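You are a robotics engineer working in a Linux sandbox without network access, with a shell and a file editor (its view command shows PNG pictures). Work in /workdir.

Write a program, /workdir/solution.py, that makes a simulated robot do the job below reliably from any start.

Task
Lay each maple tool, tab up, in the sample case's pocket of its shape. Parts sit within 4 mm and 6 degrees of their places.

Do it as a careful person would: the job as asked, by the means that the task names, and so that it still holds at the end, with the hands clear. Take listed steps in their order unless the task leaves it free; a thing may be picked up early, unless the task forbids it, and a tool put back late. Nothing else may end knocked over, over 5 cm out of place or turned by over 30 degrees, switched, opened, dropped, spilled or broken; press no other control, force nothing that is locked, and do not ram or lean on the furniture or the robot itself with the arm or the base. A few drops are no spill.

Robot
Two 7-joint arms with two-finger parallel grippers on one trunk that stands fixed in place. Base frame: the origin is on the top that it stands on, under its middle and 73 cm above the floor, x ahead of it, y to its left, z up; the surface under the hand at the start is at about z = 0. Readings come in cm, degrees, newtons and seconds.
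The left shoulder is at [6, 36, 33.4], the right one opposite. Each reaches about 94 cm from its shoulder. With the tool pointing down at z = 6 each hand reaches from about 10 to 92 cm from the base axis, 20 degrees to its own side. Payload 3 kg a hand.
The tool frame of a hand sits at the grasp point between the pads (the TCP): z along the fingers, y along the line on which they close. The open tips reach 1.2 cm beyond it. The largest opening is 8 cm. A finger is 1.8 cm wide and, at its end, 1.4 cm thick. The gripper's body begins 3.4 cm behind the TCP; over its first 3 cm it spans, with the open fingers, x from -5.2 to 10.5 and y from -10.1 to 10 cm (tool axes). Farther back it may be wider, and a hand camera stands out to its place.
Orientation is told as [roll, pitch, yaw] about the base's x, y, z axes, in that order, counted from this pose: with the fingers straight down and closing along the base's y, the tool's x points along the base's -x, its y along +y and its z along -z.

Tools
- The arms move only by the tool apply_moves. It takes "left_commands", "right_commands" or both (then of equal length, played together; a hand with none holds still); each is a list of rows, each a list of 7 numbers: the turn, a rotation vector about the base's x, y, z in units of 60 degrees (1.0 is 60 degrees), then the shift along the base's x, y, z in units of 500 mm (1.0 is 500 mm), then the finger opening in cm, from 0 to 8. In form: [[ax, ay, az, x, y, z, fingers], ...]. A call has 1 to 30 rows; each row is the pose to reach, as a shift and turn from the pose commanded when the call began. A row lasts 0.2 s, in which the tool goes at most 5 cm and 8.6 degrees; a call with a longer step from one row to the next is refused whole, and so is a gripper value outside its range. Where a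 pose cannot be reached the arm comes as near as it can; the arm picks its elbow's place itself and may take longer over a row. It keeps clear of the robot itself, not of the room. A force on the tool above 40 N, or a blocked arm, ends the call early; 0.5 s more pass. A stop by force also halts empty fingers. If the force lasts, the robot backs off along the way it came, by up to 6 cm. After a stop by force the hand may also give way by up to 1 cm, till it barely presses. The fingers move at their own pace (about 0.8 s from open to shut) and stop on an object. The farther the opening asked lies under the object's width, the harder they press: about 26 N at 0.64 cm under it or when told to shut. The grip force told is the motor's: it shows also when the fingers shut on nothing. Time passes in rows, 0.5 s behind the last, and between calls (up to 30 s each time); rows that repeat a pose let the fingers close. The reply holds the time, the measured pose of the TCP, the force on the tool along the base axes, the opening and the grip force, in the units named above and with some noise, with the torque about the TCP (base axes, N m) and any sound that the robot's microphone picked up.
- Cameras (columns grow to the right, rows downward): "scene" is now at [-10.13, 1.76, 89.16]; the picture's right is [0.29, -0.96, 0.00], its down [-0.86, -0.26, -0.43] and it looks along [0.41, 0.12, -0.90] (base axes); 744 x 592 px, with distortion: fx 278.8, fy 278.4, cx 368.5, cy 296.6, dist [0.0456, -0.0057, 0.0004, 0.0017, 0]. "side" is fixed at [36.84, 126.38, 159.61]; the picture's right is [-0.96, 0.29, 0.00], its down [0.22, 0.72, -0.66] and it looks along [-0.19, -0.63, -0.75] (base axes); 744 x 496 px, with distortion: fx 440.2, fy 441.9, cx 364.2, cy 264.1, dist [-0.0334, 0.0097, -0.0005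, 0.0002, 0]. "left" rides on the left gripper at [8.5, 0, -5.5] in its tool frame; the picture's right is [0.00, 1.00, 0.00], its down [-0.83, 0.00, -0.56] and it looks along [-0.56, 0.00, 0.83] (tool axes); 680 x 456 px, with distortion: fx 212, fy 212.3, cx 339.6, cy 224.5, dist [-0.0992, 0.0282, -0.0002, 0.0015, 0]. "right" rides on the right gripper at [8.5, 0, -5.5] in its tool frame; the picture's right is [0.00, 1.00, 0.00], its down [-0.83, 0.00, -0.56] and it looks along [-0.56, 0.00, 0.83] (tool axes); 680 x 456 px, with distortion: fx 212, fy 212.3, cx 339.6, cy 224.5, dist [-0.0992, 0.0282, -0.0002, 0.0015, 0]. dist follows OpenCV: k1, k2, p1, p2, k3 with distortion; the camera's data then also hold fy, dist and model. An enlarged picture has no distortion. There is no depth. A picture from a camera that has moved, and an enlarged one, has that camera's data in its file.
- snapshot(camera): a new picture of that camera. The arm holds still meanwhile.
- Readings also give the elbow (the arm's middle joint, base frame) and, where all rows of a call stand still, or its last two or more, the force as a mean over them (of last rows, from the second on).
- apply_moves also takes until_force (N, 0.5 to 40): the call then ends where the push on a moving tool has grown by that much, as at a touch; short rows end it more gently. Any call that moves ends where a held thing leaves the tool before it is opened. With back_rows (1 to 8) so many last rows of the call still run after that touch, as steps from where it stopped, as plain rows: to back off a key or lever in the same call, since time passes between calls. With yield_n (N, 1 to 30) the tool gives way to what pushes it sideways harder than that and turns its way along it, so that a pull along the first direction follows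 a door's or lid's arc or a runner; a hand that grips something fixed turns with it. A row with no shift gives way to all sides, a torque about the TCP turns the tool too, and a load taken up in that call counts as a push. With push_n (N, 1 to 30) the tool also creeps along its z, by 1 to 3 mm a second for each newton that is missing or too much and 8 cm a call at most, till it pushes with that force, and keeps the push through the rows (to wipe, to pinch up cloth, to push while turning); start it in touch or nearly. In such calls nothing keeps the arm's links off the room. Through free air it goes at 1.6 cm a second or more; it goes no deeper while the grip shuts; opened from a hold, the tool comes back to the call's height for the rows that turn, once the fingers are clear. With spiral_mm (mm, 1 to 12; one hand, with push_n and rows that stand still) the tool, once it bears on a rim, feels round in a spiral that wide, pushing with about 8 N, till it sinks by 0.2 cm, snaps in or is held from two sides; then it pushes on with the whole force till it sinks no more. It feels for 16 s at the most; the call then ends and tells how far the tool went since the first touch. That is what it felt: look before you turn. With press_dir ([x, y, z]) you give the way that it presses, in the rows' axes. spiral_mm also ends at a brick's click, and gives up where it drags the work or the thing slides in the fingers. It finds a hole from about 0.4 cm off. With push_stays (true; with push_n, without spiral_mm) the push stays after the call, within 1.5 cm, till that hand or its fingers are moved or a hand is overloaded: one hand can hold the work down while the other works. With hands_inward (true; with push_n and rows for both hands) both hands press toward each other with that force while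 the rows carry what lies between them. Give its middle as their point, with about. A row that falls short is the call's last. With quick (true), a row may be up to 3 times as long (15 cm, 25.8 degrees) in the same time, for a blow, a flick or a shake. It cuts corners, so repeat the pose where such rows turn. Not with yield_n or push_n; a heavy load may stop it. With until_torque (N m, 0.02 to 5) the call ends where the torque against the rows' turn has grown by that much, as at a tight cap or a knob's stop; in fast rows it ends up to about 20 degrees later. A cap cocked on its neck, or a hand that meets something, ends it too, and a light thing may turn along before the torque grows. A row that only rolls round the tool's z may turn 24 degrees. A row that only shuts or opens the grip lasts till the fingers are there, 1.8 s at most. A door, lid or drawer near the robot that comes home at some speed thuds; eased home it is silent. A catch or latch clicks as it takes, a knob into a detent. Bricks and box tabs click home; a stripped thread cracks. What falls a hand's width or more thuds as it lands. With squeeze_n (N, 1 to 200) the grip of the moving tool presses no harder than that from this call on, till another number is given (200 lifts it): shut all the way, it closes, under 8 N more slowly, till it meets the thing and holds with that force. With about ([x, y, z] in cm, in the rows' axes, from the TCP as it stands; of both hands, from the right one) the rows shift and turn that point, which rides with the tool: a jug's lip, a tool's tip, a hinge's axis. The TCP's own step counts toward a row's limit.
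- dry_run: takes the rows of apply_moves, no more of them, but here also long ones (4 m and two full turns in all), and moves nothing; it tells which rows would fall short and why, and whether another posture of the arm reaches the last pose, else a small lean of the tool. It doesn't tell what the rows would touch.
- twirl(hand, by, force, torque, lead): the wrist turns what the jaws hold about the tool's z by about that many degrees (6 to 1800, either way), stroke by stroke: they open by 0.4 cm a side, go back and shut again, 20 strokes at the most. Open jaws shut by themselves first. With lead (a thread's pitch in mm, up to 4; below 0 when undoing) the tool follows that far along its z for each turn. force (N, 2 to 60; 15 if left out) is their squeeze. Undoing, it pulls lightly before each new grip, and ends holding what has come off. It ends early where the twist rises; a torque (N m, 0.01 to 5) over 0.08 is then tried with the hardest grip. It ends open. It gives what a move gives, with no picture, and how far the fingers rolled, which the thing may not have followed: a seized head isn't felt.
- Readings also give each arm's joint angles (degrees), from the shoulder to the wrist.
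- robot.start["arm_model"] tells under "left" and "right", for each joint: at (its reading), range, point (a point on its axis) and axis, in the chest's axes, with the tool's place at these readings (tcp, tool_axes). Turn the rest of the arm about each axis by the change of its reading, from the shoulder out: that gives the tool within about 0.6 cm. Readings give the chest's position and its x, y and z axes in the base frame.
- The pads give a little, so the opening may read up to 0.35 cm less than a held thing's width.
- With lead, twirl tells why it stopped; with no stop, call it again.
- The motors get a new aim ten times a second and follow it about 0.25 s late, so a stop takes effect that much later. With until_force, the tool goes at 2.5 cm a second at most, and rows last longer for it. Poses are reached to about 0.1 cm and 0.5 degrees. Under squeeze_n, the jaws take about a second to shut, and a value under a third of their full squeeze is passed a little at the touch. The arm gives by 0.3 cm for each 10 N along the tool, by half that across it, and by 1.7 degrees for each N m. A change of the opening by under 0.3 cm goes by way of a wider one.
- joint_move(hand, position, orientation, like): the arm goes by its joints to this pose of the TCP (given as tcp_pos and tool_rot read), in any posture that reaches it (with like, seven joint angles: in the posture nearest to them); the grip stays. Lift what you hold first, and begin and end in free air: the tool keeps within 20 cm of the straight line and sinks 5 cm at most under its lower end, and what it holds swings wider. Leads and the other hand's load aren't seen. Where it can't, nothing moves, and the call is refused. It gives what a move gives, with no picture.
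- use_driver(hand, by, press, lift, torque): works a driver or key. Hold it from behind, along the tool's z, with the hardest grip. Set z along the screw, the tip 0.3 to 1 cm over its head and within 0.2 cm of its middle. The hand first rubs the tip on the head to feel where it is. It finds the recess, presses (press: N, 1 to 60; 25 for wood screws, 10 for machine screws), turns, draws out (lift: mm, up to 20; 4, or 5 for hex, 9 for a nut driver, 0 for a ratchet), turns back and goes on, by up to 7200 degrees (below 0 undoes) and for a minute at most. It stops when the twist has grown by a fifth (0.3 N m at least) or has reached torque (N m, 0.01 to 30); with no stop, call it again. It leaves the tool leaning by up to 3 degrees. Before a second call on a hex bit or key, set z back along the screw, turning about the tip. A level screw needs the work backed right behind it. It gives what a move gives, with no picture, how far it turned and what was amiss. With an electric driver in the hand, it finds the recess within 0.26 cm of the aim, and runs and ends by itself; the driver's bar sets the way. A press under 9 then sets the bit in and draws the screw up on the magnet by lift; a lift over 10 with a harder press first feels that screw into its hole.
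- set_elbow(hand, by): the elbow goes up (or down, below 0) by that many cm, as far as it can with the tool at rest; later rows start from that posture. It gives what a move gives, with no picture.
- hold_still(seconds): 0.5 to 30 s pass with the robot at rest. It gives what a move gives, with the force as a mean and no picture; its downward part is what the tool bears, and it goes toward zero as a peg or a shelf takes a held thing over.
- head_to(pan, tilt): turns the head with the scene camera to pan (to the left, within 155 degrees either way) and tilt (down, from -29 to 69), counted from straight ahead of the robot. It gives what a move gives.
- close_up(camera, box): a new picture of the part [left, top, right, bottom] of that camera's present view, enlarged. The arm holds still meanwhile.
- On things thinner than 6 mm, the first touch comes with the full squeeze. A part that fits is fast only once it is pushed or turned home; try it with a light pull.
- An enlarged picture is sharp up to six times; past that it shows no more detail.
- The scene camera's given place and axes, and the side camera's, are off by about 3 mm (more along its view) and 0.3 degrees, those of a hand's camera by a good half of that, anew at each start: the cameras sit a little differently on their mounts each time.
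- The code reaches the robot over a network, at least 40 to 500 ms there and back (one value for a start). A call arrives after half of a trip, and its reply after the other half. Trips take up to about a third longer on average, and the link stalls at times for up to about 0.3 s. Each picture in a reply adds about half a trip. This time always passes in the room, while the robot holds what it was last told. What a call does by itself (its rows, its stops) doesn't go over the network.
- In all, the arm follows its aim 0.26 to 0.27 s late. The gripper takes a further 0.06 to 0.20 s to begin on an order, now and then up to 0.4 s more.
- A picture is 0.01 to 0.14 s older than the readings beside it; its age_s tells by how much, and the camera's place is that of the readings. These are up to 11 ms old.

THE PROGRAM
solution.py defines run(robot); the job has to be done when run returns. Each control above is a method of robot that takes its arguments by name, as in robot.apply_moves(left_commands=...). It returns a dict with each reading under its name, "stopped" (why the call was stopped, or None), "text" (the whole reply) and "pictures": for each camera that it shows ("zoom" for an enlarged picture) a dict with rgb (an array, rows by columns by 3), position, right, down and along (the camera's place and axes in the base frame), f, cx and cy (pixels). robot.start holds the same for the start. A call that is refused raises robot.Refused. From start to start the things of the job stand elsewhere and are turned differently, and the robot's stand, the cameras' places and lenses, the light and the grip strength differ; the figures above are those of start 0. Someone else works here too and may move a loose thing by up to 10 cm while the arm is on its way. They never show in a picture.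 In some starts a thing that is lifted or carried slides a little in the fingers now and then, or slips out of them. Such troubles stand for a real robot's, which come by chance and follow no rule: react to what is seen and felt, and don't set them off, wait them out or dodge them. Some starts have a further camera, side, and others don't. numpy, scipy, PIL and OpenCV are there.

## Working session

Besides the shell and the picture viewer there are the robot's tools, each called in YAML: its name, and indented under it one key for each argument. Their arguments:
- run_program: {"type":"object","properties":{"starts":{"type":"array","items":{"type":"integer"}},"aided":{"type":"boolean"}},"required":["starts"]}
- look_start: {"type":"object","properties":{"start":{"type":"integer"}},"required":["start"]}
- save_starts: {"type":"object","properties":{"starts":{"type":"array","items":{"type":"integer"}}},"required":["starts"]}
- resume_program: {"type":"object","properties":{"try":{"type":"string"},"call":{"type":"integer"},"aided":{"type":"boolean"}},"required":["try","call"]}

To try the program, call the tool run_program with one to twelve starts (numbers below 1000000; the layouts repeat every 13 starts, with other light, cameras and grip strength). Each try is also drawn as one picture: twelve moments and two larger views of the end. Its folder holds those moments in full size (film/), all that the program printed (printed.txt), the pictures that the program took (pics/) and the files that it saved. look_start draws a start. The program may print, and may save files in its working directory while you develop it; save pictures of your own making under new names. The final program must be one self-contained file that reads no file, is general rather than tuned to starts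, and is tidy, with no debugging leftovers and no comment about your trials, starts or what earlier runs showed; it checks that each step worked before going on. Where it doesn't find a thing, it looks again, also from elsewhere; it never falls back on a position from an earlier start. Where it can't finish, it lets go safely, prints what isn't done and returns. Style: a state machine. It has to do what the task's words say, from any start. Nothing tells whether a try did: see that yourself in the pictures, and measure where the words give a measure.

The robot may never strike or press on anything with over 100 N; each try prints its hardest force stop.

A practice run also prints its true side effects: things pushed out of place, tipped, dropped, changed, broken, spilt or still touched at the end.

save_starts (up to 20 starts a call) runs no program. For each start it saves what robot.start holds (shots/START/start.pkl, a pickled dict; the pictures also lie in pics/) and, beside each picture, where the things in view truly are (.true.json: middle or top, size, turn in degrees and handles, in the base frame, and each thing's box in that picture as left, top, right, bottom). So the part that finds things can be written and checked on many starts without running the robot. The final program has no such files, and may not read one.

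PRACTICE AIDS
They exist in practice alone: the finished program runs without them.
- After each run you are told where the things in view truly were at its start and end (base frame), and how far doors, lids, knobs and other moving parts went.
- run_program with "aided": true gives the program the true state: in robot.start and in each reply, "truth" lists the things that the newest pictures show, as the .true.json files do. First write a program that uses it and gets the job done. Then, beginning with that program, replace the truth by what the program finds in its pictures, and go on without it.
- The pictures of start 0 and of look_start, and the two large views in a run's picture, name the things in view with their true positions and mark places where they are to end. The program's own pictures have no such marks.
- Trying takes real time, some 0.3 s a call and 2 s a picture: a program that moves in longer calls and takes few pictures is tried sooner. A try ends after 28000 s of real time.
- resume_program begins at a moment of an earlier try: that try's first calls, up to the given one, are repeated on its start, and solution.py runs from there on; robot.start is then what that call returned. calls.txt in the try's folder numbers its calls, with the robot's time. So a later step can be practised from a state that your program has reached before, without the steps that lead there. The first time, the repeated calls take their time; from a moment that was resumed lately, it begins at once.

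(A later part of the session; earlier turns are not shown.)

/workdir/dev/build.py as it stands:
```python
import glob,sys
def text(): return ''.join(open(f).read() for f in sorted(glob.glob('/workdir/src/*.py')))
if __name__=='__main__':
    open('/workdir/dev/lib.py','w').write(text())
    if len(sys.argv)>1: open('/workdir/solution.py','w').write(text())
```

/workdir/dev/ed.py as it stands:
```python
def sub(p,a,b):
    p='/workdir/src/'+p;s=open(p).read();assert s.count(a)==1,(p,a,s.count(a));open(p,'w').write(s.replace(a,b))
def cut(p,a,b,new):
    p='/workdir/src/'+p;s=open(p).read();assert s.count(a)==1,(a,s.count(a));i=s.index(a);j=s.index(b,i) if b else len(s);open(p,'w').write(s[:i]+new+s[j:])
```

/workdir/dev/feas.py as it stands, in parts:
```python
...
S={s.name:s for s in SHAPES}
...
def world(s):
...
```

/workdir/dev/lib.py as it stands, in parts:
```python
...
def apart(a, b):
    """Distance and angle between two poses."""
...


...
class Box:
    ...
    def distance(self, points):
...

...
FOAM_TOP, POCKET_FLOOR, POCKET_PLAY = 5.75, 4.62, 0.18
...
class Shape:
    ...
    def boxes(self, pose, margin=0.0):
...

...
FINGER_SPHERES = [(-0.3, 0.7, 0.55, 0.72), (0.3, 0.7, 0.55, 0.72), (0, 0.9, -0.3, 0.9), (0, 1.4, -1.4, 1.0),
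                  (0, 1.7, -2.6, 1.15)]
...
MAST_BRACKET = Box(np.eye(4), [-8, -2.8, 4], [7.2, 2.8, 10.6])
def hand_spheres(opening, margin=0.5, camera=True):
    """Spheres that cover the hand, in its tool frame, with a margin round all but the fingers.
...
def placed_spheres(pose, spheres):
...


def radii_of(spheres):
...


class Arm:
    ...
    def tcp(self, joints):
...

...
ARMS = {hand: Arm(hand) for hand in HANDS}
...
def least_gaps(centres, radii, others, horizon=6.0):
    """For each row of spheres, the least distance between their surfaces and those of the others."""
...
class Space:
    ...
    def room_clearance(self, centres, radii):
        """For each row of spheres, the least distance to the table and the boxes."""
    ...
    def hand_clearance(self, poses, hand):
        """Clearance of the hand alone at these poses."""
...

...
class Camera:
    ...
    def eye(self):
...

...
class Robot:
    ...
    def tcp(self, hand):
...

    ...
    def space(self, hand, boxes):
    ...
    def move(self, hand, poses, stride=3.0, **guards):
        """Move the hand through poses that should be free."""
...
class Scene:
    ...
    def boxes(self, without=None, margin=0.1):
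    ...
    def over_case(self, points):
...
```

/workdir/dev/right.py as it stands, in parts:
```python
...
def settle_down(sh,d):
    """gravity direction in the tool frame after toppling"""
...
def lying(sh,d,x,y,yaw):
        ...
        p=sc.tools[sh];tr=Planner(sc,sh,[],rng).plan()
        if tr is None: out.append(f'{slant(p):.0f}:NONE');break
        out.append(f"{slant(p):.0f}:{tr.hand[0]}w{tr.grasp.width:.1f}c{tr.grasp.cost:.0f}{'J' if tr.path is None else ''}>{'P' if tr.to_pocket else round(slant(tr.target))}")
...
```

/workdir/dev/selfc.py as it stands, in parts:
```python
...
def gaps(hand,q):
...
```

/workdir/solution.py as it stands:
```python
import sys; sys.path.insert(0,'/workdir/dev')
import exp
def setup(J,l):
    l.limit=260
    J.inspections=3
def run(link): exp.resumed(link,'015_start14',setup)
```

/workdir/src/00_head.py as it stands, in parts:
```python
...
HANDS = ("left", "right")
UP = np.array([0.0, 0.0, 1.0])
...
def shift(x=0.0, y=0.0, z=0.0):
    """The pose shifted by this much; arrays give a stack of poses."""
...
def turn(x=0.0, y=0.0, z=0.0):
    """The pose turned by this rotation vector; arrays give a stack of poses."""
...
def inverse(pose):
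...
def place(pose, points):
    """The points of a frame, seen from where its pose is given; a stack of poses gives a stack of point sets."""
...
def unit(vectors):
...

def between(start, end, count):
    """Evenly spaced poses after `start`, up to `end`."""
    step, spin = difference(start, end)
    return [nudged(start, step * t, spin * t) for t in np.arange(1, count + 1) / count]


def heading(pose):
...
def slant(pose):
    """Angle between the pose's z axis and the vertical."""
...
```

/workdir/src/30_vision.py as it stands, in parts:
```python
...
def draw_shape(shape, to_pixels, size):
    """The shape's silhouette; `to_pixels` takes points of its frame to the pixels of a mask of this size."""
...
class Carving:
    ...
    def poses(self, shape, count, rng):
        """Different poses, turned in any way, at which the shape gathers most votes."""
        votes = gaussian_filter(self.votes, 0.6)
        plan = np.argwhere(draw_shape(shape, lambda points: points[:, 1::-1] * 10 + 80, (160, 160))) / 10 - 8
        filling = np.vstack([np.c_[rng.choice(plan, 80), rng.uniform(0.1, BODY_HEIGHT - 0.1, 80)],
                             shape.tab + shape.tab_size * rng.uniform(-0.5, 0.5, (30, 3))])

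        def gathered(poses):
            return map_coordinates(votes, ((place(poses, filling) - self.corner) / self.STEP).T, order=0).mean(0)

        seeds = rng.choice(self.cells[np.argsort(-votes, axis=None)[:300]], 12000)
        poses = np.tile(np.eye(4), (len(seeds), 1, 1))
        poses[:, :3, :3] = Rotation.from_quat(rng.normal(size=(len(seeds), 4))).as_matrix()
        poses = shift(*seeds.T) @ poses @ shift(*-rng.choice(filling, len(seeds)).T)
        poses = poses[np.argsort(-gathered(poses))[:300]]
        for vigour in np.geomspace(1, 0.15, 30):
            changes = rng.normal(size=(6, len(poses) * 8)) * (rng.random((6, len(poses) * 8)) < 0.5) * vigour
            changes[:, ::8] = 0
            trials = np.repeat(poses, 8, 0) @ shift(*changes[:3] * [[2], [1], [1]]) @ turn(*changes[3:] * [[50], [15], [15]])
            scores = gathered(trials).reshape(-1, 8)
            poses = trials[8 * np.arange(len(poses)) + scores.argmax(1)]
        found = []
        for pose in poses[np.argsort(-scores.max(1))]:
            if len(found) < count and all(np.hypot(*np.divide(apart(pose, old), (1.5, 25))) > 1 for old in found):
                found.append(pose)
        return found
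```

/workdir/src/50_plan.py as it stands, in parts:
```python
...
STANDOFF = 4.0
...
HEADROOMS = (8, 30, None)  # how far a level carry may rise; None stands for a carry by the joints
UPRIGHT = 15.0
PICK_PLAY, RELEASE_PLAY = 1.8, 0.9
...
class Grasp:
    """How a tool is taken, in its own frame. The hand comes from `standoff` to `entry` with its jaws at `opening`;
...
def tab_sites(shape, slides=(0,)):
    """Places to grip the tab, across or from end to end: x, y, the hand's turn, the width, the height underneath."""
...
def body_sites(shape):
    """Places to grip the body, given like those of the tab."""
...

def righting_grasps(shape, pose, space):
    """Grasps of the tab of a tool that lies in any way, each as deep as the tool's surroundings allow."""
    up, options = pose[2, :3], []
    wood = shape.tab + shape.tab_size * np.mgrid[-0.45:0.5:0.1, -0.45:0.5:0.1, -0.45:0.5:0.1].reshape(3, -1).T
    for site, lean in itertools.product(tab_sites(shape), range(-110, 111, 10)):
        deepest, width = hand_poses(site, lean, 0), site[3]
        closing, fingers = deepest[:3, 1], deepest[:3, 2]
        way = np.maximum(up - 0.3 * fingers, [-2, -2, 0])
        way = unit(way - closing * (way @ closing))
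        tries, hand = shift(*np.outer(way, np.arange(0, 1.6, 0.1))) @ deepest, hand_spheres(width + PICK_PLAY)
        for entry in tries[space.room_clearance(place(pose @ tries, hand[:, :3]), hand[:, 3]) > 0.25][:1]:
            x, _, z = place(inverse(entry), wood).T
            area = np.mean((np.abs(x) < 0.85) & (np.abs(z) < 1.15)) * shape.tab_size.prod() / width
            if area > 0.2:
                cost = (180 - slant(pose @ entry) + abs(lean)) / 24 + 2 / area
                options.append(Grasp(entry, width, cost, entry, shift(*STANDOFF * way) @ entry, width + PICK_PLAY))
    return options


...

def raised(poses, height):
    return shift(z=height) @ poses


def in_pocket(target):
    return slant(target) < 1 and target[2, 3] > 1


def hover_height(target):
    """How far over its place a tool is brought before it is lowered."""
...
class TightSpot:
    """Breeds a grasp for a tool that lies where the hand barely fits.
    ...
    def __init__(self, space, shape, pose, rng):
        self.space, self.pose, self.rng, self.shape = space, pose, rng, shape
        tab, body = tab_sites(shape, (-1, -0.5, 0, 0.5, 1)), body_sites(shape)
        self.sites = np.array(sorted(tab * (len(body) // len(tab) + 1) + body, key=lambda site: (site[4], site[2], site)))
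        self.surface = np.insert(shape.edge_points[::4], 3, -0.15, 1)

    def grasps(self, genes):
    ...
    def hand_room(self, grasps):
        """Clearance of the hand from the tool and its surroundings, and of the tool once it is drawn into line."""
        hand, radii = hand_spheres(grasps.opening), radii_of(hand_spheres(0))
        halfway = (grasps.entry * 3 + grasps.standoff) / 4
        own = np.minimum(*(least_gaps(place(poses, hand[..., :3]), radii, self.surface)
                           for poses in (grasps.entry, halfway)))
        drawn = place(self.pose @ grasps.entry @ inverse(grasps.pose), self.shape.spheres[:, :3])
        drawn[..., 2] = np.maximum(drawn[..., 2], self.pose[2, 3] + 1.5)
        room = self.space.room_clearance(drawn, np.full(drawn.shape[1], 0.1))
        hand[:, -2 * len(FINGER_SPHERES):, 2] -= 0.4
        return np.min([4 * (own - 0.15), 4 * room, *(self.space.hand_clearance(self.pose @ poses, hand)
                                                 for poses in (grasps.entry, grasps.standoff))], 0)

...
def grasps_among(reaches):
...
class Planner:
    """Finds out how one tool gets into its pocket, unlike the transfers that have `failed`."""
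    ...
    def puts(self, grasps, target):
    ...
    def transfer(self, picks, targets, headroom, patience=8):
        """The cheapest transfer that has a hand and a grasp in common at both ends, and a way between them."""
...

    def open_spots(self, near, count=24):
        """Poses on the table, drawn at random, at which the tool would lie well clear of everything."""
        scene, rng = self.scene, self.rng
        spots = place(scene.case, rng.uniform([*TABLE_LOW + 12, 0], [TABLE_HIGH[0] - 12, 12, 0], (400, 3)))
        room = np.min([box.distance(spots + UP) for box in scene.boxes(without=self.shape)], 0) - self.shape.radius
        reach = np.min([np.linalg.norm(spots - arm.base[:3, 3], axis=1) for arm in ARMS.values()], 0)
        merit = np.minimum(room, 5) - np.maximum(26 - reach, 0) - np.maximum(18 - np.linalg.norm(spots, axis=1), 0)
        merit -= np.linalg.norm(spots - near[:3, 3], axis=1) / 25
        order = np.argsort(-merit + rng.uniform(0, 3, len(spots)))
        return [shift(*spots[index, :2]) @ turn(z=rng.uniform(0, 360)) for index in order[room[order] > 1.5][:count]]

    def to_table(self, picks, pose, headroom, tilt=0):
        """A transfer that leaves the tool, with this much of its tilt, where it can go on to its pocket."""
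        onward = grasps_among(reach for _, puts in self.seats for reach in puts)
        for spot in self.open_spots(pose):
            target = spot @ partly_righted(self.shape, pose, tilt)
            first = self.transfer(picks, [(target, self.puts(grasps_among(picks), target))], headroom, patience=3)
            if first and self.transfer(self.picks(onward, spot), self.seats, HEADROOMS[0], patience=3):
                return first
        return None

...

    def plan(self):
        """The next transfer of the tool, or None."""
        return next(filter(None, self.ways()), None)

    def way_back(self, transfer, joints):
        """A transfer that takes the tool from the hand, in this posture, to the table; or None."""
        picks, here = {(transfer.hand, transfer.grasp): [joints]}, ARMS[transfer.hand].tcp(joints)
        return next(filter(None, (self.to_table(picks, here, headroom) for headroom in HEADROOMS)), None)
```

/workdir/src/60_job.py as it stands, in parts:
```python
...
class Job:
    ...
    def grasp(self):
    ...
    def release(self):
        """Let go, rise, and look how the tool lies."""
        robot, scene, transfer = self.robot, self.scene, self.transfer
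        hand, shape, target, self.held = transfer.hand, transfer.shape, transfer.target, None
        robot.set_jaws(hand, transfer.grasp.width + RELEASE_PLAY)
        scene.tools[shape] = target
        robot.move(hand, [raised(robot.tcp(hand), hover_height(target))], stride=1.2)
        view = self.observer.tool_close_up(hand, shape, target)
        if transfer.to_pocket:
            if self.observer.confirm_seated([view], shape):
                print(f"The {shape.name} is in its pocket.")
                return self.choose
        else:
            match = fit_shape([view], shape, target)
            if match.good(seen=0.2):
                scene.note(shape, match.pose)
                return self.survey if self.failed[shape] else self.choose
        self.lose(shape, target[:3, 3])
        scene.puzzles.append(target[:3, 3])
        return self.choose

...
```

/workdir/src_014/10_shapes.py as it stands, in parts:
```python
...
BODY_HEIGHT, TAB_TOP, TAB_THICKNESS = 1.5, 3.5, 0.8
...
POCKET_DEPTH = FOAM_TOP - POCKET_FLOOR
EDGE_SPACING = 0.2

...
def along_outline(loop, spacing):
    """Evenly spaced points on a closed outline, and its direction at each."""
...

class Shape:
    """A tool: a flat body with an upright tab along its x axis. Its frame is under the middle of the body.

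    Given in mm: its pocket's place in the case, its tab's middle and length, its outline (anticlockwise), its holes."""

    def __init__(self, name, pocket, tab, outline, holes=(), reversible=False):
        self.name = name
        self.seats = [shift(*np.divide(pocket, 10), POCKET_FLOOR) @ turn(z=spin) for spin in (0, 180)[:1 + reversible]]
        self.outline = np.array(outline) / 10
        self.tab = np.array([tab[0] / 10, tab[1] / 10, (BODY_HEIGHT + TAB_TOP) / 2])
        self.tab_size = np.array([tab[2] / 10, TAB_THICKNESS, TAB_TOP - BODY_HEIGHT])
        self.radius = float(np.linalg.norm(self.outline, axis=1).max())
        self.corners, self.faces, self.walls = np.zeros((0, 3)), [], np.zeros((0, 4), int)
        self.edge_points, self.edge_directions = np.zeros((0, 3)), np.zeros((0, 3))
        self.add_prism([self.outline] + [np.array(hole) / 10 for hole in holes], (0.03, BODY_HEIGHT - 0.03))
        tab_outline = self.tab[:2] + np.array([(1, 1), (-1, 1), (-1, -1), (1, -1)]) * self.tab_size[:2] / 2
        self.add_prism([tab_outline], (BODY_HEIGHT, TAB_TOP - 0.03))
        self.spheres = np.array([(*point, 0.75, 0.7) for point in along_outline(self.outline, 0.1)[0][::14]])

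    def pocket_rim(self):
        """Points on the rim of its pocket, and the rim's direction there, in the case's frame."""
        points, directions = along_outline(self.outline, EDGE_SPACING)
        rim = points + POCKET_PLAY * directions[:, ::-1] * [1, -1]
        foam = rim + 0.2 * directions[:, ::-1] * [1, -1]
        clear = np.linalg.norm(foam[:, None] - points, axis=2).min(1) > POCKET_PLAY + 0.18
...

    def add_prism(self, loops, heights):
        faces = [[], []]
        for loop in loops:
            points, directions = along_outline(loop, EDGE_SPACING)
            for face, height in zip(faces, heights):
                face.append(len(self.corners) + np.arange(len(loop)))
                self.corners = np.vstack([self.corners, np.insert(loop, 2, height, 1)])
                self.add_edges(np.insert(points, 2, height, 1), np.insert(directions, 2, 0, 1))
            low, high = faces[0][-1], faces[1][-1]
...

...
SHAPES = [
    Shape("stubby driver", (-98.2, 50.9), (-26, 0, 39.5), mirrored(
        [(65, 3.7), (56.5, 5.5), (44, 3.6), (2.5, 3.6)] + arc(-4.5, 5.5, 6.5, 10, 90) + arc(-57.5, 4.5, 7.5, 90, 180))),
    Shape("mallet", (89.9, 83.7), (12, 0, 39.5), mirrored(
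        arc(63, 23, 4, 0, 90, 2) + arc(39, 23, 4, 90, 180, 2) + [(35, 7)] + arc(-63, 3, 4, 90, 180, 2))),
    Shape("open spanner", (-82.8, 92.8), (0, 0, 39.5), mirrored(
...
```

```bash
cd /workdir/dev; export OMP_NUM_THREADS=1 OPENBLAS_NUM_THREADS=1; cp -r ../src ../src_023; cat > e1.py <<'EOF'
from ed import *
sub('10_shapes.py','''        self.spheres = np.array([(*point, 0.75, 0.7) for point in along_outline(self.outline, 0.1)[0][::14]])
''','''        self.spheres = np.array([(*point, 0.75, 0.7) for point in along_outline(self.outline, 0.1)[0][::14]])
        self.plan = inside_outlines([self.corners[loop, :2] for loop in self.faces[0]])
        volumes = len(self.plan) * PLAN_SPACING ** 2 * BODY_HEIGHT, self.tab_size.prod()
        self.balance = np.average([[*self.plan.mean(0), BODY_HEIGHT / 2], self.tab], 0, volumes)
        faces = [np.insert(self.plan[::23], 2, height, 1) for height in (0, BODY_HEIGHT)]
        self.skin = np.insert(np.vstack([self.edge_points[::3], *faces]), 3, 0, 1)
''')
sub('10_shapes.py','EDGE_SPACING = 0.2','EDGE_SPACING, PLAN_SPACING = 0.2, 0.1')
sub('10_shapes.py','''class Shape:''','''def inside_outlines(loops):
    """A grid of points within the first outline and outside the others."""
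    mask = np.zeros((200, 200), np.uint8)
    cv2.fillPoly(mask, [np.round(loop[:, ::-1] / PLAN_SPACING + 100).astype(np.int32) for loop in loops], 1)
    return (np.argwhere(mask) - 100) * PLAN_SPACING


class Shape:''')
sub('10_shapes.py','''    def add_prism(''','''    def grounded(self, pose):
        """The pose raised or lowered until the tool just touches the table."""
        if slant(pose) < 2:
            return shift(*pose[:2, 3]) @ turn(z=heading(pose))
        return raised(pose, -place(pose, self.corners)[:, 2].min())

    def resting(self, pose):
        """The pose that the tool topples into when it is let go on the table."""
        for _ in range(300 if slant(pose) > 2 else 0):
            corners = place(pose, self.corners)
            foot = corners[corners[:, 2].argmin()]
            pose = shift(*foot) @ turn(*0.5 * unit(np.cross(foot - place(pose, self.balance), UP))) @ shift(*-foot) @ pose
        return self.grounded(pose)

    def add_prism(''')
sub('30_vision.py','''        plan = np.argwhere(draw_shape(shape, lambda points: points[:, 1::-1] * 10 + 80, (160, 160))) / 10 - 8
''','')
sub('30_vision.py','rng.choice(plan, 80)','rng.choice(shape.plan, 80)')
cut('50_plan.py','def raised(','def in_pocket','')
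sub('00_head.py','''def between(''','''def raised(poses, height):
    return shift(z=height) @ poses


def between(''')
cut('50_plan.py','def righting_grasps','def in_pocket','''def pinches(shape, rng, count):
    """Frames drawn at random midway between two parallel faces of the tool, with y across these, and the widths.

    A third each are on the tab, between the sides of the body, and between the top and the underside."""
    x, y, spin, across, _ = rng.choice(tab_sites(shape), count).T
    slides = rng.uniform(-0.5, 0.5, (2, count)) * [shape.tab_size[:2].prod() / across - 0.5, np.full(count, 1.5)]
    tab = shift(x, y, shape.tab[2] + slides[1]) @ turn(z=spin) @ shift(slides[0])
    x, y, spin, wide, _ = rng.choice(body_sites(shape), count).T
    sides = shift(x, y, rng.uniform(0.25, BODY_HEIGHT - 0.25, count)) @ turn(z=spin)
    points = rng.choice(shape.plan, count)
    thick = np.where((np.abs(points - shape.tab[:2]) < shape.tab_size[:2] / 2).all(1), TAB_TOP, BODY_HEIGHT)
    faces = shift(*points.T, thick / 2) @ turn(x=rng.choice([-90, 90], count))
    return np.concatenate([tab, sides, faces]), np.r_[across, wide, thick]


def stray_grasps(shape, pose, space, rng):
    """Grasps of a tool that lies in any way: the best one found for each way to turn the hand."""
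    frames, width = pinches(shape, rng, 16000)
    lean, side, depth, steepness = rng.uniform([0, -0.7, -0.4, 0], [360, 0.7, 0.9, 1], (len(width), 4)).T
    skew, frames = rng.choice([0, 0, 0, 12, -12, 25, -25], len(width)), frames @ turn(y=lean)
    held, entry = frames @ shift(side, 0, -depth), frames @ turn(x=skew) @ shift(side, 0, -depth)
    closing, fingers = entry[:, :3, 1], entry[:, :3, 2]
    way = steepness[:, None] * pose[2, :3] - (1 - steepness[:, None]) * fingers
    way = STANDOFF * unit(way - closing * (way * closing).sum(1, keepdims=True))
    opening = np.minimum(width + PICK_PLAY + np.abs(skew) / 25, 8)
    cost = ((1 + fingers @ pose[2, :3]) * 4 + np.abs(skew) / 5 + 3 * side ** 2 + 3 * np.maximum(depth, 0) ** 2
            + np.linalg.norm(frames[:, :3, 3] - shape.balance, axis=1) / 2 + 1)
    rows = np.flatnonzero((way @ pose[2, :3] > 1.5) & (fingers @ pose[2, :3] < -0.15)
                          & (np.abs(closing @ pose[2, :3]) < 0.75))

    def fitting(poses, jaws, gaps, needed):
        return np.concatenate([part[gaps(place(poses[part], hand_spheres(jaws[part])[..., :3])) > needed]
                               for part in np.array_split(rows, len(rows) // 200 + 1)])

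    radii = radii_of(hand_spheres(0))
    rows = fitting(pose @ entry, opening, lambda centres: space.room_clearance(centres, radii), 0.25)
    for poses, jaws, needed in ((held, width + 0.3, -0.05), (entry, opening, 0.1),
                                (shift(*way.T / 3) @ entry, opening, 0.1)):
        rows = fitting(poses, jaws, lambda centres: least_gaps(centres, radii, shape.skin, 1.0), needed)
    rows = rows[np.argsort(cost[rows])]
    kinds = np.c_[np.round(closing[rows] @ pose[2, :3] * 3), np.round(held[rows, :3, 1]), lean[rows] // 10]
    return [Grasp(held[i], width[i], cost[i], entry[i], shift(*way[i]) @ entry[i], opening[i])
            for i in rows[np.sort(np.unique(kinds, axis=0, return_index=True)[1])]]


def set_downs(shape, pose, grasps):
    """Ways to set a tool down with less tilt than it has now, or at most as much, the least tilt first: its pose,
    the pose that it topples into, and the grasps with which the hand stays off the table."""
    axis = unit(np.cross(pose[2, :3], UP) + [1e-3, 0, 0])
    for tilt in [tilt for tilt in (0, 15, 30, 45, 60, 90) if tilt < max(slant(pose) - 20, 1)] + (
            [min(slant(pose), 155)] if slant(pose) > UPRIGHT else []):
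        target = shape.grounded(turn(*tilt * axis))
        hands = [placed_spheres(target @ grasp.pose, hand_spheres(grasp.width + RELEASE_PLAY)) for grasp in grasps]
        fit = [grasp for grasp, hand in zip(grasps, hands) if (hand[:, 2] > hand[:, 3]).all()]
        if fit:
            yield target, shape.resting(target), fit


''')
cut('50_plan.py','    def to_table(','    def plan(','''    def stray_picks(self, pose):
        return self.picks(stray_grasps(self.shape, pose, self.spaces[HANDS[0]], self.rng), pose)

    def leads_on(self, pose):
        """Whether the tool, lying so on the table, could go on to its pocket, or at least be righted further."""
        if slant(pose) < UPRIGHT:
            onward = grasps_among(reach for _, puts in self.seats for reach in puts)
            return self.transfer(self.picks(onward, pose), self.seats, HEADROOMS[0], patience=3) is not None
        return any(slant(rest) < slant(pose) - GAIN
                   for _, rest, _ in set_downs(self.shape, pose, grasps_among(self.stray_picks(pose))))

    def to_table(self, picks, pose, headroom, most_tilt):
        """A transfer that leaves the tool on the table, at most this much tilted, where it can go on from."""
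        for target, rest, grasps in set_downs(self.shape, pose, grasps_among(picks)):
            for spot in self.open_spots(pose, slant(rest) > UPRIGHT) if slant(rest) < most_tilt else ():
                first = self.transfer(picks, [(spot @ target, self.puts(grasps, spot @ target))], headroom, patience=3)
                if first and self.leads_on(spot @ rest):
                    return first
        return None

    def ways_from(self, picks, pose):
        """Attempts at a transfer with one of these picks: low and level rather than high, to the pocket rather than
        to the table, and upright rather than only less tilted."""
        for headroom in HEADROOMS if picks else ():
            if slant(pose) < UPRIGHT:
                seats = [(seat, self.puts(grasps_among(picks), seat)) for seat, _ in self.seats]
                yield self.transfer(picks, seats, headroom)
            yield self.to_table(picks, pose, headroom, max(slant(pose) - GAIN, UPRIGHT))
        for headroom in HEADROOMS if picks and slant(pose) > UPRIGHT else ():
            yield self.to_table(picks, pose, headroom, np.inf)

    def ways(self):
        """Attempts at a transfer, with ever more awkward grasps."""
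        pose = self.scene.tools[self.shape]
        if slant(pose) < UPRIGHT:
            yield from self.ways_from(self.picks(self.plain, pose), pose)
        if slant(pose) > 1 or pose[2, 3] > 1:
            yield from self.ways_from(self.stray_picks(pose), pose)
        if slant(pose) < UPRIGHT:
            left, right = (TightSpot(space, self.shape, pose, self.rng).picks() for space in self.spaces.values())
            yield from self.ways_from({**left, **right}, pose)

''')
cut('50_plan.py','    def way_back(',None,'''    def way_back(self, transfer, joints):
        """A transfer that takes the tool from the hand, in this posture, to the table; or None."""
        picks = {(transfer.hand, transfer.grasp): [joints]}
        pose = ARMS[transfer.hand].tcp(joints) @ inverse(transfer.grasp.pose)
        return next(filter(None, (self.to_table(picks, pose, headroom, most_tilt)
                                  for most_tilt in (UPRIGHT, np.inf) for headroom in HEADROOMS)), None)
''')
sub('50_plan.py','UPRIGHT = 15.0','UPRIGHT, GAIN = 15.0, 10.0  # the tilt that counts as none, and the least that a step of righting must take off')
sub('50_plan.py','def open_spots(self, near, count=24):','def open_spots(self, near, roomy, count=24):')
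sub('50_plan.py','merit = np.minimum(room, 5) -','merit = np.minimum(room, 10 if roomy else 5) -')
sub('60_job.py','''        scene.tools[shape] = target
        robot.move(hand, [raised(robot.tcp(hand), hover_height(target))], stride=1.2)
''','''        target = scene.tools[shape] = target if transfer.to_pocket else shape.resting(target)
        robot.move(hand, [raised(robot.tcp(hand), hover_height(target))], stride=1.2)
''')
s=open('/workdir/src/50_plan.py').read()
s=s.replace("        self.surface = np.insert(shape.edge_points[::4], 3, -0.15, 1)\n","").replace("radii, self.surface)","radii, self.shape.skin)").replace("4 * (own - 0.15)","4 * own")
open('/workdir/src/50_plan.py','w').write(s)
EOF
python e1.py; python build.py; sed -i 's/^if __name__==.__main__.:$/if __name__=="__main__":/' right.py; cat > t16.py <<'EOF'
from right import *
rng=np.random.default_rng(1)
for n,d in (('stubby driver',(0,1,0)),('stubby driver',(0,0,1)),('open spanner',(0,-.9,.5)),('try square',(0,-.4,.9)),('try square',(0,1,0)),('mallet',(0,.7,.8)),('tape measure',(.9,.4,.3)),('clamp',(-.9,0,.5))):
    sh=S[n];d=settle_down(sh,np.array(d,float));sc=world(0)
    for o in SHAPES: sc.tools[o]=sc.seats(o)[0]
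    out=[];t0=time.time()
    for yaw in range(0,360,90):
      for xy in ((35,-15),(35,44)):
        p=sc.tools[sh]=lying(sh,d,*xy,yaw);P=Planner(sc,sh,[],rng);G=stray_grasps(sh,p,P.spaces['left'],rng);pk=P.picks(G,p)
        out.append(f'{len(G)}/{len(grasps_among(pk))}:'+','.join(f'{slant(t):.0f}>{slant(r):.0f}' for t,r,g in list(set_downs(sh,p,grasps_among(pk)))[:1]))
    print(n,round(slant(p)),round(slant(sh.resting(p))),len(body_sites(sh)),*out,round((time.time()-t0)/8,1))
print([len(body_sites(s)) for s in SHAPES])
EOF
python t16.py
```

```text
stubby driver 90 90 40 60/58:15>0 16/13:15>0 64/63:15>0 29/26:60>90 63/60:15>0 19/19:45>4 60/60:15>0 33/32:60>90 1.2
stubby driver 162 180 40 70/65:30>0 48/24:45>0 70/64:30>0 38/30:90>90 68/63:45>0 33/31:45>0 64/55:45>0 56/48:30>0 1.9
open spanner 121 121 38 53/38:60>60 0/0: 52/51:60>60 39/37:60>60 53/47:60>60 44/36:60>60 53/51:45>28 46/35:60>60 1.1
try square 153 153 39 62/57:90>90 33/30:153>153 67/65:90>90 36/34:90>90 65/57:90>90 8/6:90>90 65/64:45>0 33/28:153>153 1.9
try square 90 90 39 143/127:0>0 80/78:15>0 127/116:0>0 110/96:15>0 143/127:15>0 89/49:30>0 144/129:15>0 38/36:60>62 2.4
mallet 139 138 44 100/86:45>0 68/60:45>0 95/88:45>0 84/55:45>0 111/84:45>0 51/33:90>90 109/97:45>0 36/29:60>23 1.6
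tape measure 108 108 12 91/83:30>0 47/40:30>0 91/81:30>0 60/44:30>0 92/84:30>0 30/21:60>0 90/80:30>0 22/21:60>0 1.8
clamp 118 118 14 150/122:15>0 98/58:30>0 152/118:15>0 46/41:60>0 153/119:30>0 90/80:30>0 141/119:30>0 127/97:15>0 3.0
[40, 44, 38, 34, 22, 12, 24, 16, 14, 34, 26, 24, 39]
```

```bash
cd /workdir/dev; export OMP_NUM_THREADS=1 OPENBLAS_NUM_THREADS=1; cat > e1.py <<'EOF'
from ed import *
cut('10_shapes.py','        for _ in range(300 if slant','        return self.grounded(pose)','''        levers = self.corners - self.balance
        agility = np.linalg.inv(np.sum(levers ** 2) * np.eye(3) - levers.T @ levers)
        for step in np.geomspace(1.5, 0.1, 600) if slant(pose) > 2 else ():
            foot = (levers @ pose[2, :3]).argmin()
            spin = turn(*step * unit(agility @ np.cross(levers[foot], pose[2, :3])))
            pose = pose @ shift(*self.corners[foot]) @ spin @ shift(*-self.corners[foot])
''')
EOF
python e1.py; python build.py; cat > t17.py <<'EOF'
from right import *
t0=time.time()
for sh in SHAPES:
    o=[]
    for a in (15,30,45,60,75,90,105,135,155,175):
        p=sh.grounded(turn(x=a));r=sh.resting(p);o.append(f'{a}>{slant(r):.0f}({heading(r):.0f},{np.linalg.norm(r[:2,3]):.1f})')
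    print(sh.name,*o)
print((time.time()-t0)/130)
EOF
python t17.py
```

```text
stubby driver 15>0(0,0.0) 30>0(0,0.2) 45>0(1,0.3) 60>90(-0,0.6) 75>90(0,0.3) 90>90(0,0.0) 105>90(0,0.4) 135>112(-0,1.0) 155>112(-0,2.0) 175>180(0,0.3)
mallet 15>0(0,0.1) 30>0(0,0.4) 45>0(0,0.8) 60>0(1,1.3) 75>90(-0,0.1) 90>90(0,0.7) 105>124(-1,2.7) 135>139(-1,0.5) 155>139(-1,0.6) 175>180(0,0.3)
open spanner 15>0(0,0.0) 30>0(0,0.2) 45>0(0,0.5) 60>0(-0,0.9) 75>90(0,0.4) 90>90(-0,0.0) 105>90(-0,0.5) 135>121(0,0.4) 155>121(0,1.5) 175>180(-0,0.3)
ring spanner 15>0(0,0.0) 30>0(-0,0.2) 45>0(-0,0.4) 60>90(0,0.6) 75>90(-0,0.2) 90>90(-0,0.2) 105>90(-0,0.5) 135>113(0,0.7) 155>113(0,1.7) 175>180(0,0.3)
pliers 15>0(-0,0.3) 30>0(-1,0.4) 45>0(-1,0.6) 60>0(-2,0.8) 75>90(1,0.7) 90>90(0,0.1) 105>90(-0,0.2) 135>115(0,0.2) 155>115(1,1.2) 175>180(-0,0.3)
tape measure 15>0(0,0.1) 30>0(1,0.3) 45>0(2,0.7) 60>0(4,1.2) 75>90(-2,0.5) 90>90(-0,0.3) 105>130(-3,1.4) 135>130(0,0.2) 155>130(1,1.0) 175>180(0,0.3)
magnifier 15>0(-1,0.2) 30>0(-2,0.3) 45>0(-2,0.6) 60>0(-4,1.1) 75>90(1,0.6) 90>90(-0,1.1) 105>108(0,0.9) 135>133(1,0.7) 155>133(1,0.6) 175>180(-0,0.3)
plumb bob 15>0(-0,0.0) 30>0(-0,0.1) 45>90(0,0.7) 60>90(0,0.5) 75>90(-0,0.3) 90>90(0,0.0) 105>90(0,0.3) 135>90(0,1.4) 155>90(0,2.5) 175>180(-0,0.3)
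clamp 15>0(1,0.5) 30>0(1,0.7) 45>0(2,1.4) 60>0(4,1.9) 75>90(-2,1.4) 90>90(0,0.9) 105>152(-4,3.4) 135>152(-1,1.6) 155>152(-0,0.8) 175>152(0,0.6)
dusting brush 15>0(1,0.3) 30>0(2,0.3) 45>90(-1,0.4) 60>90(-1,0.2) 75>90(-0,0.1) 90>90(-0,0.1) 105>90(-0,0.5) 135>90(-1,1.6) 155>90(-3,2.5) 175>162(0,0.4)
pocket level 15>0(-0,0.0) 30>0(-0,0.1) 45>90(-0,0.9) 60>90(0,0.5) 75>90(-0,0.3) 90>90(0,0.0) 105>90(-0,0.3) 135>90(0,1.4) 155>90(-0,2.5) 175>180(-0,0.3)
angle key 15>0(-0,0.5) 30>0(2,0.5) 45>0(4,0.6) 60>90(-7,0.6) 75>90(-3,0.5) 90>90(0,0.4) 105>109(-1,0.4) 135>109(4,0.8) 155>109(6,1.7) 175>180(1,0.1)
try square 15>0(0,0.5) 30>0(1,0.7) 45>0(3,1.0) 60>0(6,1.4) 75>90(-4,0.8) 90>90(1,0.7) 105>138(-7,2.2) 135>153(-2,0.7) 155>153(-0,1.1) 175>154(1,1.9)
0.03589091300964355
```

```bash
cd /workdir/dev; export OMP_NUM_THREADS=1 OPENBLAS_NUM_THREADS=1; cat > right2.py <<'EOF'
from feas import *
from scipy.spatial.transform import Rotation
def run(seed):
    rng=np.random.default_rng(seed);s=rng.integers(13);sh=SHAPES[rng.integers(13)];sc=world(s)
    for o in SHAPES[:SHAPES.index(sh)]: sc.tools[o]=sc.seats(o)[0]
    while 1:
        p=np.eye(4);p[:3,:3]=Rotation.random(random_state=int(rng.integers(1e9))).as_matrix();p=sh.resting(p)
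        if slant(p)>5: break
    p[:2,3]=0;foam=rng.random()<.3
    for k in range(3000):
        xy=place(sc.case,[*rng.uniform([-36,-24],[36,12]),0])[:2];q=shift(*xy,FOAM_TOP*foam)@turn(z=rng.uniform(0,360))@p;pts=place(q,sh.edge_points)
        if foam and not sc.over_case(pts).all(): continue
        if min(b.distance(pts+.15*UP).min() for b in sc.boxes(without=sh)+[MAST_BRACKET])>0 and min(np.hypot(xy[0]-6,abs(xy[1])-36),np.hypot(*xy))>15: break
    else: return
    sc.tools[sh]=q;out=[];t0=time.time()
    for k in range(6):
        p=sc.tools[sh];tr=Planner(sc,sh,[],rng).plan()
        if tr is None: out.append(f'{slant(p):.0f}:NONE');break
        g=tr.grasp
        out.append(f"{slant(p):.0f}:{tr.hand[0]}w{g.width:.1f}c{g.cost:.0f}{'s' if apart(g.pose,g.entry)[1]>1 else ''}{'J' if tr.path is None else ''}>{'P' if tr.to_pocket else round(slant(tr.target))}")
        if tr.to_pocket: break
        sc.tools[sh]=sh.resting(tr.target)
    print(seed,s,sh.name,'foam' if foam else '',place(inverse(sc.case),q[:3,3])[:2].round(),*out,round(time.time()-t0),flush=True)
if __name__=='__main__':
    for seed in (range(int(sys.argv[1]),int(sys.argv[2]),2) if len(sys.argv)==3 else map(int,sys.argv[2:])): run(seed)
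EOF
(timeout 570 python right2.py 0 80 > r1.txt 2>&1 & timeout 570 python right2.py 1 80 > r2.txt 2>&1; wait); cat r1.txt r2.txt
```

```text
0 11 clamp foam [ 3. -8.] 152:lw4.2c6s>152 152:lw4.2c6s>152 152:lw3.5c5>60 0:lw3.5c3>P 6
2 10 ring spanner  [24. -6.] 90:lw1.5c5>60 90:lw4.0c3>15 0:lw0.8c3>P 6
6 5 magnifier  [-35.  11.] 90:lw3.2c6s>15 0:lw0.8c3>P 3
8 9 pliers  [-23. -17.] 90:rw1.5c6s>60 0:rw0.8c1>P 3
10 10 try square  [-25.  -6.] 153:lw1.9c5>153 153:lw1.9c4>90 90:lw4.0c3>0 0:lw0.8c2>0 0:lw0.8c2>P 14
12 7 ring spanner foam [-3. -7.] 113:lw1.5c5>60 90:lw4.0c3>15 0:lw0.8c3>P 5
14 1 pocket level  [26. -1.] 90:rw1.5c6s>60 90:rw3.0c5>0 0:rw0.8c3>P 4
16 7 plumb bob foam [ 9. -3.] 90:lw1.5c4>60 90:lw2.9c5>0 0:lw2.9c6>P 4
18 11 tape measure foam [ 6. -7.] 90:rw0.8c3>15 0:rw0.8c2>P 3
20 11 ring spanner foam [-4. -1.] 90:rw4.0c3>15 0:lw0.8c3>P 3
22 10 pliers foam [ 4. -2.] 90:lw3.1c3>15 0:lw0.8c0>P 5
24 4 pliers  [30. -2.] 90:lw3.1c4>30 0:lw0.8c0>P 3
26 11 magnifier foam [ -3. -10.] 108:lw1.5c3>60 90:lw3.2c6>15 0:lw0.8c2>P 5
28 8 angle key  [27. 10.] 180:rw1.0c3>90 90:rw1.0c4>15 0:rw0.8c0>P 6
30 1 ring spanner foam [-8. -9.] 90:rw4.0c3>15 0:rw0.8c2>P 4
32 11 open spanner  [34.  0.] 90:rw4.0c2>45 0:lw4.0c6>P 8
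34 0 stubby driver foam [-14.   0.] 90:lw4.0c3>15 0:lw4.0c4>P 2
36 4 open spanner  [ 27. -13.] 121:NONE 1
38 3 magnifier  [24. -6.] 108:rw1.5c3>60 90:rw3.2c5>15 0:rw0.8c1>P 5
40 7 dusting brush  [-32.   1.] 90:lw1.5c6s>60 90:lw3.0c7>30 0:lw0.8c2>P 11
42 1 pocket level  [24. -1.] 180:rw2.0c5s>155 90:rw3.0c5>15 0:rw0.8c3>P 5
44 8 mallet  [-24. -12.] 90:lw3.2c7>0 0:lw4.0c3>P 2
46 6 angle key foam [ -9. -10.] 109:rw1.5c3>60 90:rw3.4c9s>15 0:lw0.8c1>P 7
48 1 tape measure  [-21. -20.] 90:rw0.8c3>30 0:rw0.8c0>P 4
50 10 pocket level  [ 34. -15.] 90:lw3.0c3>45 90:lw3.0c3>15 0:lw0.8c2>P 7
52 12 clamp  [-36.  -4.] 90:lw3.5c5>15 0:rw3.5c4>P 3
54 4 open spanner foam [-7. -7.] 90:lw4.0c2>30 0:lw4.0c4>P 9
56 4 dusting brush  [-17. -23.] 90:rw1.5c7s>90 90:lw1.5c6s>60 90:rw1.5c4>60 90:lw1.5c3>90 90:lw1.5c6s>60 90:rw3.0c7>30 94
58 6 pliers foam [-8. -8.] 90:lw3.1c3>15 0:lw0.8c0>P 4
60 2 pliers foam [5. 4.] 160:lw2.5c5s>60 0:lw0.8c1>P 3
62 5 plumb bob  [24. -1.] 90:rw2.9c6>15 0:rw0.8c1>P 3
64 6 try square foam [-3. -7.] 90:lw4.0c11s>0 0:lw0.8c2>P 3
68 6 magnifier  [34.  1.] 90:rw3.2c6>0 0:rw0.8c1>P 3
70 8 pliers  [33.  3.] 160:rw2.6c5>45 0:lw0.8c1>P 5
72 12 pocket level foam [13. -8.] 90:rw1.5c8s>60 90:rw3.0c5>0 0:rw0.8c3>P 5
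74 2 angle key  [-36.   3.] 90:lw3.4c5>30 0:lw3.4c8>P 2
76 7 pocket level  [-30. -13.] 139:lw2.0c5>30 0:lw0.8c2>P 4
78 9 tape measure  [ 24. -11.] 90:rw0.8c9s>0 0:lw0.8c0>P 3
1 6 magnifier  [-26.  -9.] 108:lw1.5c3>60 90:lw3.2c4>15 0:rw0.8c1>P 6
3 10 mallet  [  6. -21.] 150:lw1.4c8s>90 90:lw0.8c4>0 0:lw4.0c3>P 23
5 8 pocket level  [-15. -22.] 90:rw3.0c4>30 0:lw0.8c1>P 5
7 12 clamp foam [ 1. -7.] 90:rw1.5c2>60 0:rw3.5c5>P 4
9 5 angle key  [26.  9.] 90:rw3.4c9s>30 0:rw0.8c1>P 3
11 1 mallet  [23. -4.] 180:rw1.4c5s>155 139:rw3.2c5>45 0:rw4.0c7>P 5
13 11 angle key  [-17. -21.] 90:lw1.0c6s>45 90:lw1.0c3>30 0:rw0.8c2>P 6
15 12 dusting brush  [-33.  -3.] 90:lw1.5c3>90 90:lw3.0c7>15 0:lw0.8c0>P 21
17 9 pocket level  [-33.  -4.] 90:lw1.5c5s>60 90:lw3.0c4>15 0:lw0.8c0>P 5
19 7 tape measure foam [-7. -2.] 90:lw0.8c3>0 0:lw0.8c2>P 3
21 3 pocket level  [-30.  -1.] 90:lw3.0c3>45 90:lw3.0c4>15 0:lw0.8c0>P 6
23 0 dusting brush foam [11. -4.] 90:rw1.5c4>60 90:lw1.5c6s>60 90:rw3.0c7>15 0:lw0.8c1>P 19
25 6 open spanner foam [ 3. -3.] 180:rw1.4c2>155 121:rw1.5c6>60 0:rw4.0c5>P 6
27 0 dusting brush foam [  9. -11.] 90:lw1.5c5>60 90:lw1.5c6s>60 90:lw1.5c3>60 90:lw1.5c6s>60 90:lw1.5c6s>60 90:lw1.5c8s>60 28
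29 12 stubby driver  [36.  6.] 90:rw4.0c3>15 0:rw4.0c3>P 3
31 7 angle key  [-32. -18.] 90:lw1.0c4>15 0:lw3.4c8>P 2
33 11 tape measure  [-28. -12.] 108:lw1.5c10s>60 0:lw0.8c2>P 2
35 1 pliers  [29.  5.] 160:rw1.5c13s>30 0:rw0.8c2>P 5
37 2 dusting brush foam [ 9. -8.] 90:rw3.0c6>30 0:rw0.8c0>P 3
39 12 magnifier foam [-1. -4.] 108:rw3.2c6s>45 0:rw0.8c0>P 4
41 8 try square  [ 26. -12.] 90:rw4.0c5>0 0:lw0.8c0>P 3
43 6 clamp foam [ 8. -8.] 90:rw1.5c6s>60 0:rw3.5c6>P 2
45 12 plumb bob  [22. -6.] 90:rw1.5c4>60 90:rw2.9c4>15 0:rw0.8c2>P 5
47 1 dusting brush  [-32.  -4.] 90:lw3.0c6>45 90:lw1.5c6s>60 90:lw1.5c6s>60 90:lw1.5c7s>60 90:lw3.0c7>15 0:lw0.8c2>P 12
49 0 pliers  [-28.   8.] 90:lw3.1c3>45 0:lw0.8c2>P 3
51 4 try square foam [10. -7.] 138:rw1.5c9s>45 0:lw0.8c2>P 5
53 9 stubby driver  [28. 12.] 90:rw1.5c4>60 90:rw4.0c5>15 0:rw4.0c4>P 5
55 12 pocket level foam [ -9. -10.] 90:rw1.5c3>60 90:lw3.0c3>15 0:lw0.8c0>P 6
57 0 clamp  [-22.  -7.] 118:lw1.5c7s>45 0:lw3.5c6>P 3
59 10 plumb bob foam [ 2. -7.] 90:lw1.5c6s>60 90:lw2.9c4>15 0:lw0.8c2>P 7
61 5 pliers  [36. 10.] 115:lw1.5c3>60 0:rw0.8c2>P 3
63 5 plumb bob foam [-6. -6.] 90:rw2.9c3>30 0:rw0.8c2>P 4
65 2 stubby driver  [-35. -13.] 180:lw2.4c3>155 180:lw2.4c1>155 112:lw1.5c4>60 90:lw4.0c3>15 0:lw4.0c4>P 7
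67 10 tape measure  [ 30. -16.] 130:lw4.2c2>60 0:lw0.8c1>P 2
69 0 plumb bob  [33.  2.] 90:rw2.9c4>30 0:rw0.8c0>P 3
71 12 ring spanner  [-33.   5.] 113:rw1.5c4>60 90:rw4.0c4>15 0:rw0.8c0>P 7
73 10 magnifier foam [-14.  -7.] 108:lw1.5c3>60 90:lw3.2c6s>0 0:lw0.8c4>P 5
75 8 open spanner  [21.  4.] 121:rw1.5c4>60 0:rw4.0c4>P 2
77 0 pocket level foam [12. -7.] 90:rw3.0c4>45 90:lw3.0c3>15 0:lw0.8c2>P 6
79 1 angle key  [-28. -23.] 90:rw1.0c7s>45 90:lw1.0c4>15 0:lw0.8c0>P 5
```

```bash
cd /workdir/dev; export OMP_NUM_THREADS=1 OPENBLAS_NUM_THREADS=1; cat > e1.py <<'EOF'
from ed import *
cut('50_plan.py','def stray_grasps','def in_pocket','''def stray_grasps(shape, pose, space, rng):
    """Grasps of a tool that lies in any way: the best one found for each way to turn the hand."""
    frames, width = pinches(shape, rng, 12000)
    lean, side, depth, steepness = rng.uniform([0, -0.6, -0.4, 0], [360, 0.6, 0.8, 1], (len(width), 4)).T
    skew, frames, up = rng.choice([0, 0, 0, 12, -12, 25, -25], len(width)), frames @ turn(y=lean), pose[2, :3]
    axes, opening = frames @ turn(x=skew), np.minimum(width + PICK_PLAY + np.abs(skew) / 25, 8)
    way = unit((steepness[:, None] * (up @ axes[:, :3, :3] + UP) - UP) * [1, 0, 1])
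    rising, (_, closing, fingers) = (way * (up @ axes[:, :3, :3])).sum(1), (up @ axes[:, :3, :3]).T
    rows, radii = np.flatnonzero((rising > 0.4) & (fingers < -0.15) & (np.abs(closing) < 0.75)), hand_spheres(0)[:, 3]

    def measured(poses, jaws, gaps, part=np.s_[:]):
        return np.concatenate([gaps(place(poses[some], hand_spheres(jaws[some])[:, part, :3]), radii[part])
                               for some in np.array_split(rows, len(rows) // 200 + 1)])

    offset = np.c_[side, 0 * side, -depth]
    room = measured(pose @ axes @ shift(*offset.T), opening, space.room_clearance, np.s_[-2 * len(FINGER_SPHERES):])
    offset[rows] += way[rows] * (np.maximum(0.22 - room, 0) / rising[rows])[:, None]
    held, entry = frames @ shift(*offset.T), axes @ shift(*offset.T)
    rows = rows[(np.abs(offset[rows]) < [0.75, 1, 1]).all(1)]
    rows = rows[measured(pose @ entry, opening, space.room_clearance) > 0.2]
    for poses, jaws in ((held, width + 0.6), (entry, opening), (entry @ shift(*1.3 * way.T), opening)):
        rows = rows[measured(poses, jaws, lambda *hand: least_gaps(*hand, shape.skin, 1.0)) > 0.1]
    cost = (5 + 4 * fingers + np.abs(skew) / 5 + 3 * (offset ** 2).sum(1)
            + np.linalg.norm(frames[:, :3, 3] - shape.balance, axis=1) / 2)
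    rows = rows[np.argsort(cost[rows])]
    kinds = np.c_[np.round(closing[rows] * 3), np.round(held[rows, :3, 1]), lean[rows] // 10]
    return [Grasp(held[i], width[i], cost[i], entry[i], entry[i] @ shift(*STANDOFF * way[i]), opening[i])
            for i in rows[np.sort(np.unique(kinds, axis=0, return_index=True)[1])]]


def set_downs(shape, pose, grasps):
    """Ways to set a tool down no more tilted than it is, the best first: its pose, the pose that it topples into,
    and the grasps with which the hand stays off the table and out of its way as it topples."""
    axis, found = unit(np.cross(pose[2, :3], UP) + [1e-3, 0, 0]), []
    as_it_is = [min(slant(pose), 155)] if slant(pose) > UPRIGHT else []
    for tilt in [tilt for tilt in (0, 15, 30, 45, 60, 90) if tilt < max(slant(pose) - 15, 1)] + as_it_is:
        target = shape.grounded(turn(*tilt * axis))
        rest = shape.resting(target)
        gentle = tilt in as_it_is or abs(slant(rest) - tilt) < 20
        fit = [grasp for grasp in grasps if (gentle or abs((target @ grasp.pose)[2, 1]) < 0.2)
               and np.subtract(*placed_spheres(target @ grasp.pose, hand_spheres(grasp.width + RELEASE_PLAY)).T[2:]).min() > 0]
        found += [(target, rest, fit)] if fit else []
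    return sorted(found, key=lambda way: (round(slant(way[1]) / GAIN), abs(slant(way[1]) - slant(way[0]))))


''')
EOF
python e1.py; python build.py; (timeout 570 python right2.py 0 100 > r1.txt 2>&1 & timeout 570 python right2.py 1 100 > r2.txt 2>&1; wait); cat r1.txt r2.txt | awk '{n=gsub(/>/,">")} {c[n]++} n>3||/NONE|Error|rror/||$NF>15{print} END{for(k in c) print k" steps: "c[k]}'
```

```text
10 10 try square  [-25.  -6.] 153:lw1.9c4>153 153:lw1.9c5>90 90:lw4.0c3>0 0:lw0.8c2>P 12
32 11 open spanner  [34.  0.] 90:rw4.0c5>60 0:lw4.0c4>P 20
36 4 open spanner  [ 27. -13.] 121:NONE 1
84 8 dusting brush  [ 24. -16.] 90:NONE 1
88 6 open spanner  [-32. -11.] 121:rw1.5c6s>90 90:rw4.0c7s>0 0:rw4.0c4>P 22
0 steps: 2
2 steps: 57
3 steps: 38
4 steps: 1
```

```bash
cd /workdir/dev; export OMP_NUM_THREADS=1 OPENBLAS_NUM_THREADS=1; cat > t18.py <<'EOF'
import right2,lib
from right2 import *
sp=Planner.stray_picks
def f(self,pose):
    G=stray_grasps(self.shape,pose,self.spaces['left'],self.rng);pk=self.picks(G,pose)
    print(pose[:3,3],heading(pose),len(G),len(pk),[round(float(s.hand_clearance(pose@np.array([g.entry for g in G]),hand_spheres(3)).max()),1) for s in self.spaces.values()] if G else '',[(s.name,p[:2,3]) for s,p in self.scene.tools.items() if apart(p,pose)[0]<14]);return pk
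Planner.stray_picks=f
run(36);run(84)
EOF
python t18.py
```

```text
[ 19.8 -26.8   2.2] 48.86566234449855 51 0 [0.0, 0.7] [('open spanner', array([ 19.8, -26.8])), ('pliers', array([ 30. , -29.2]))]
36 4 open spanner  [ 27. -13.] 121:NONE 1
[ 16.3 -24.5   0.8] 25.360226884378626 35 0 [0.3, 0.3] [('dusting brush', array([ 16.3, -24.5])), ('angle key', array([ 19.6, -36.9]))]
84 8 dusting brush  [ 24. -16.] 90:NONE 1
```

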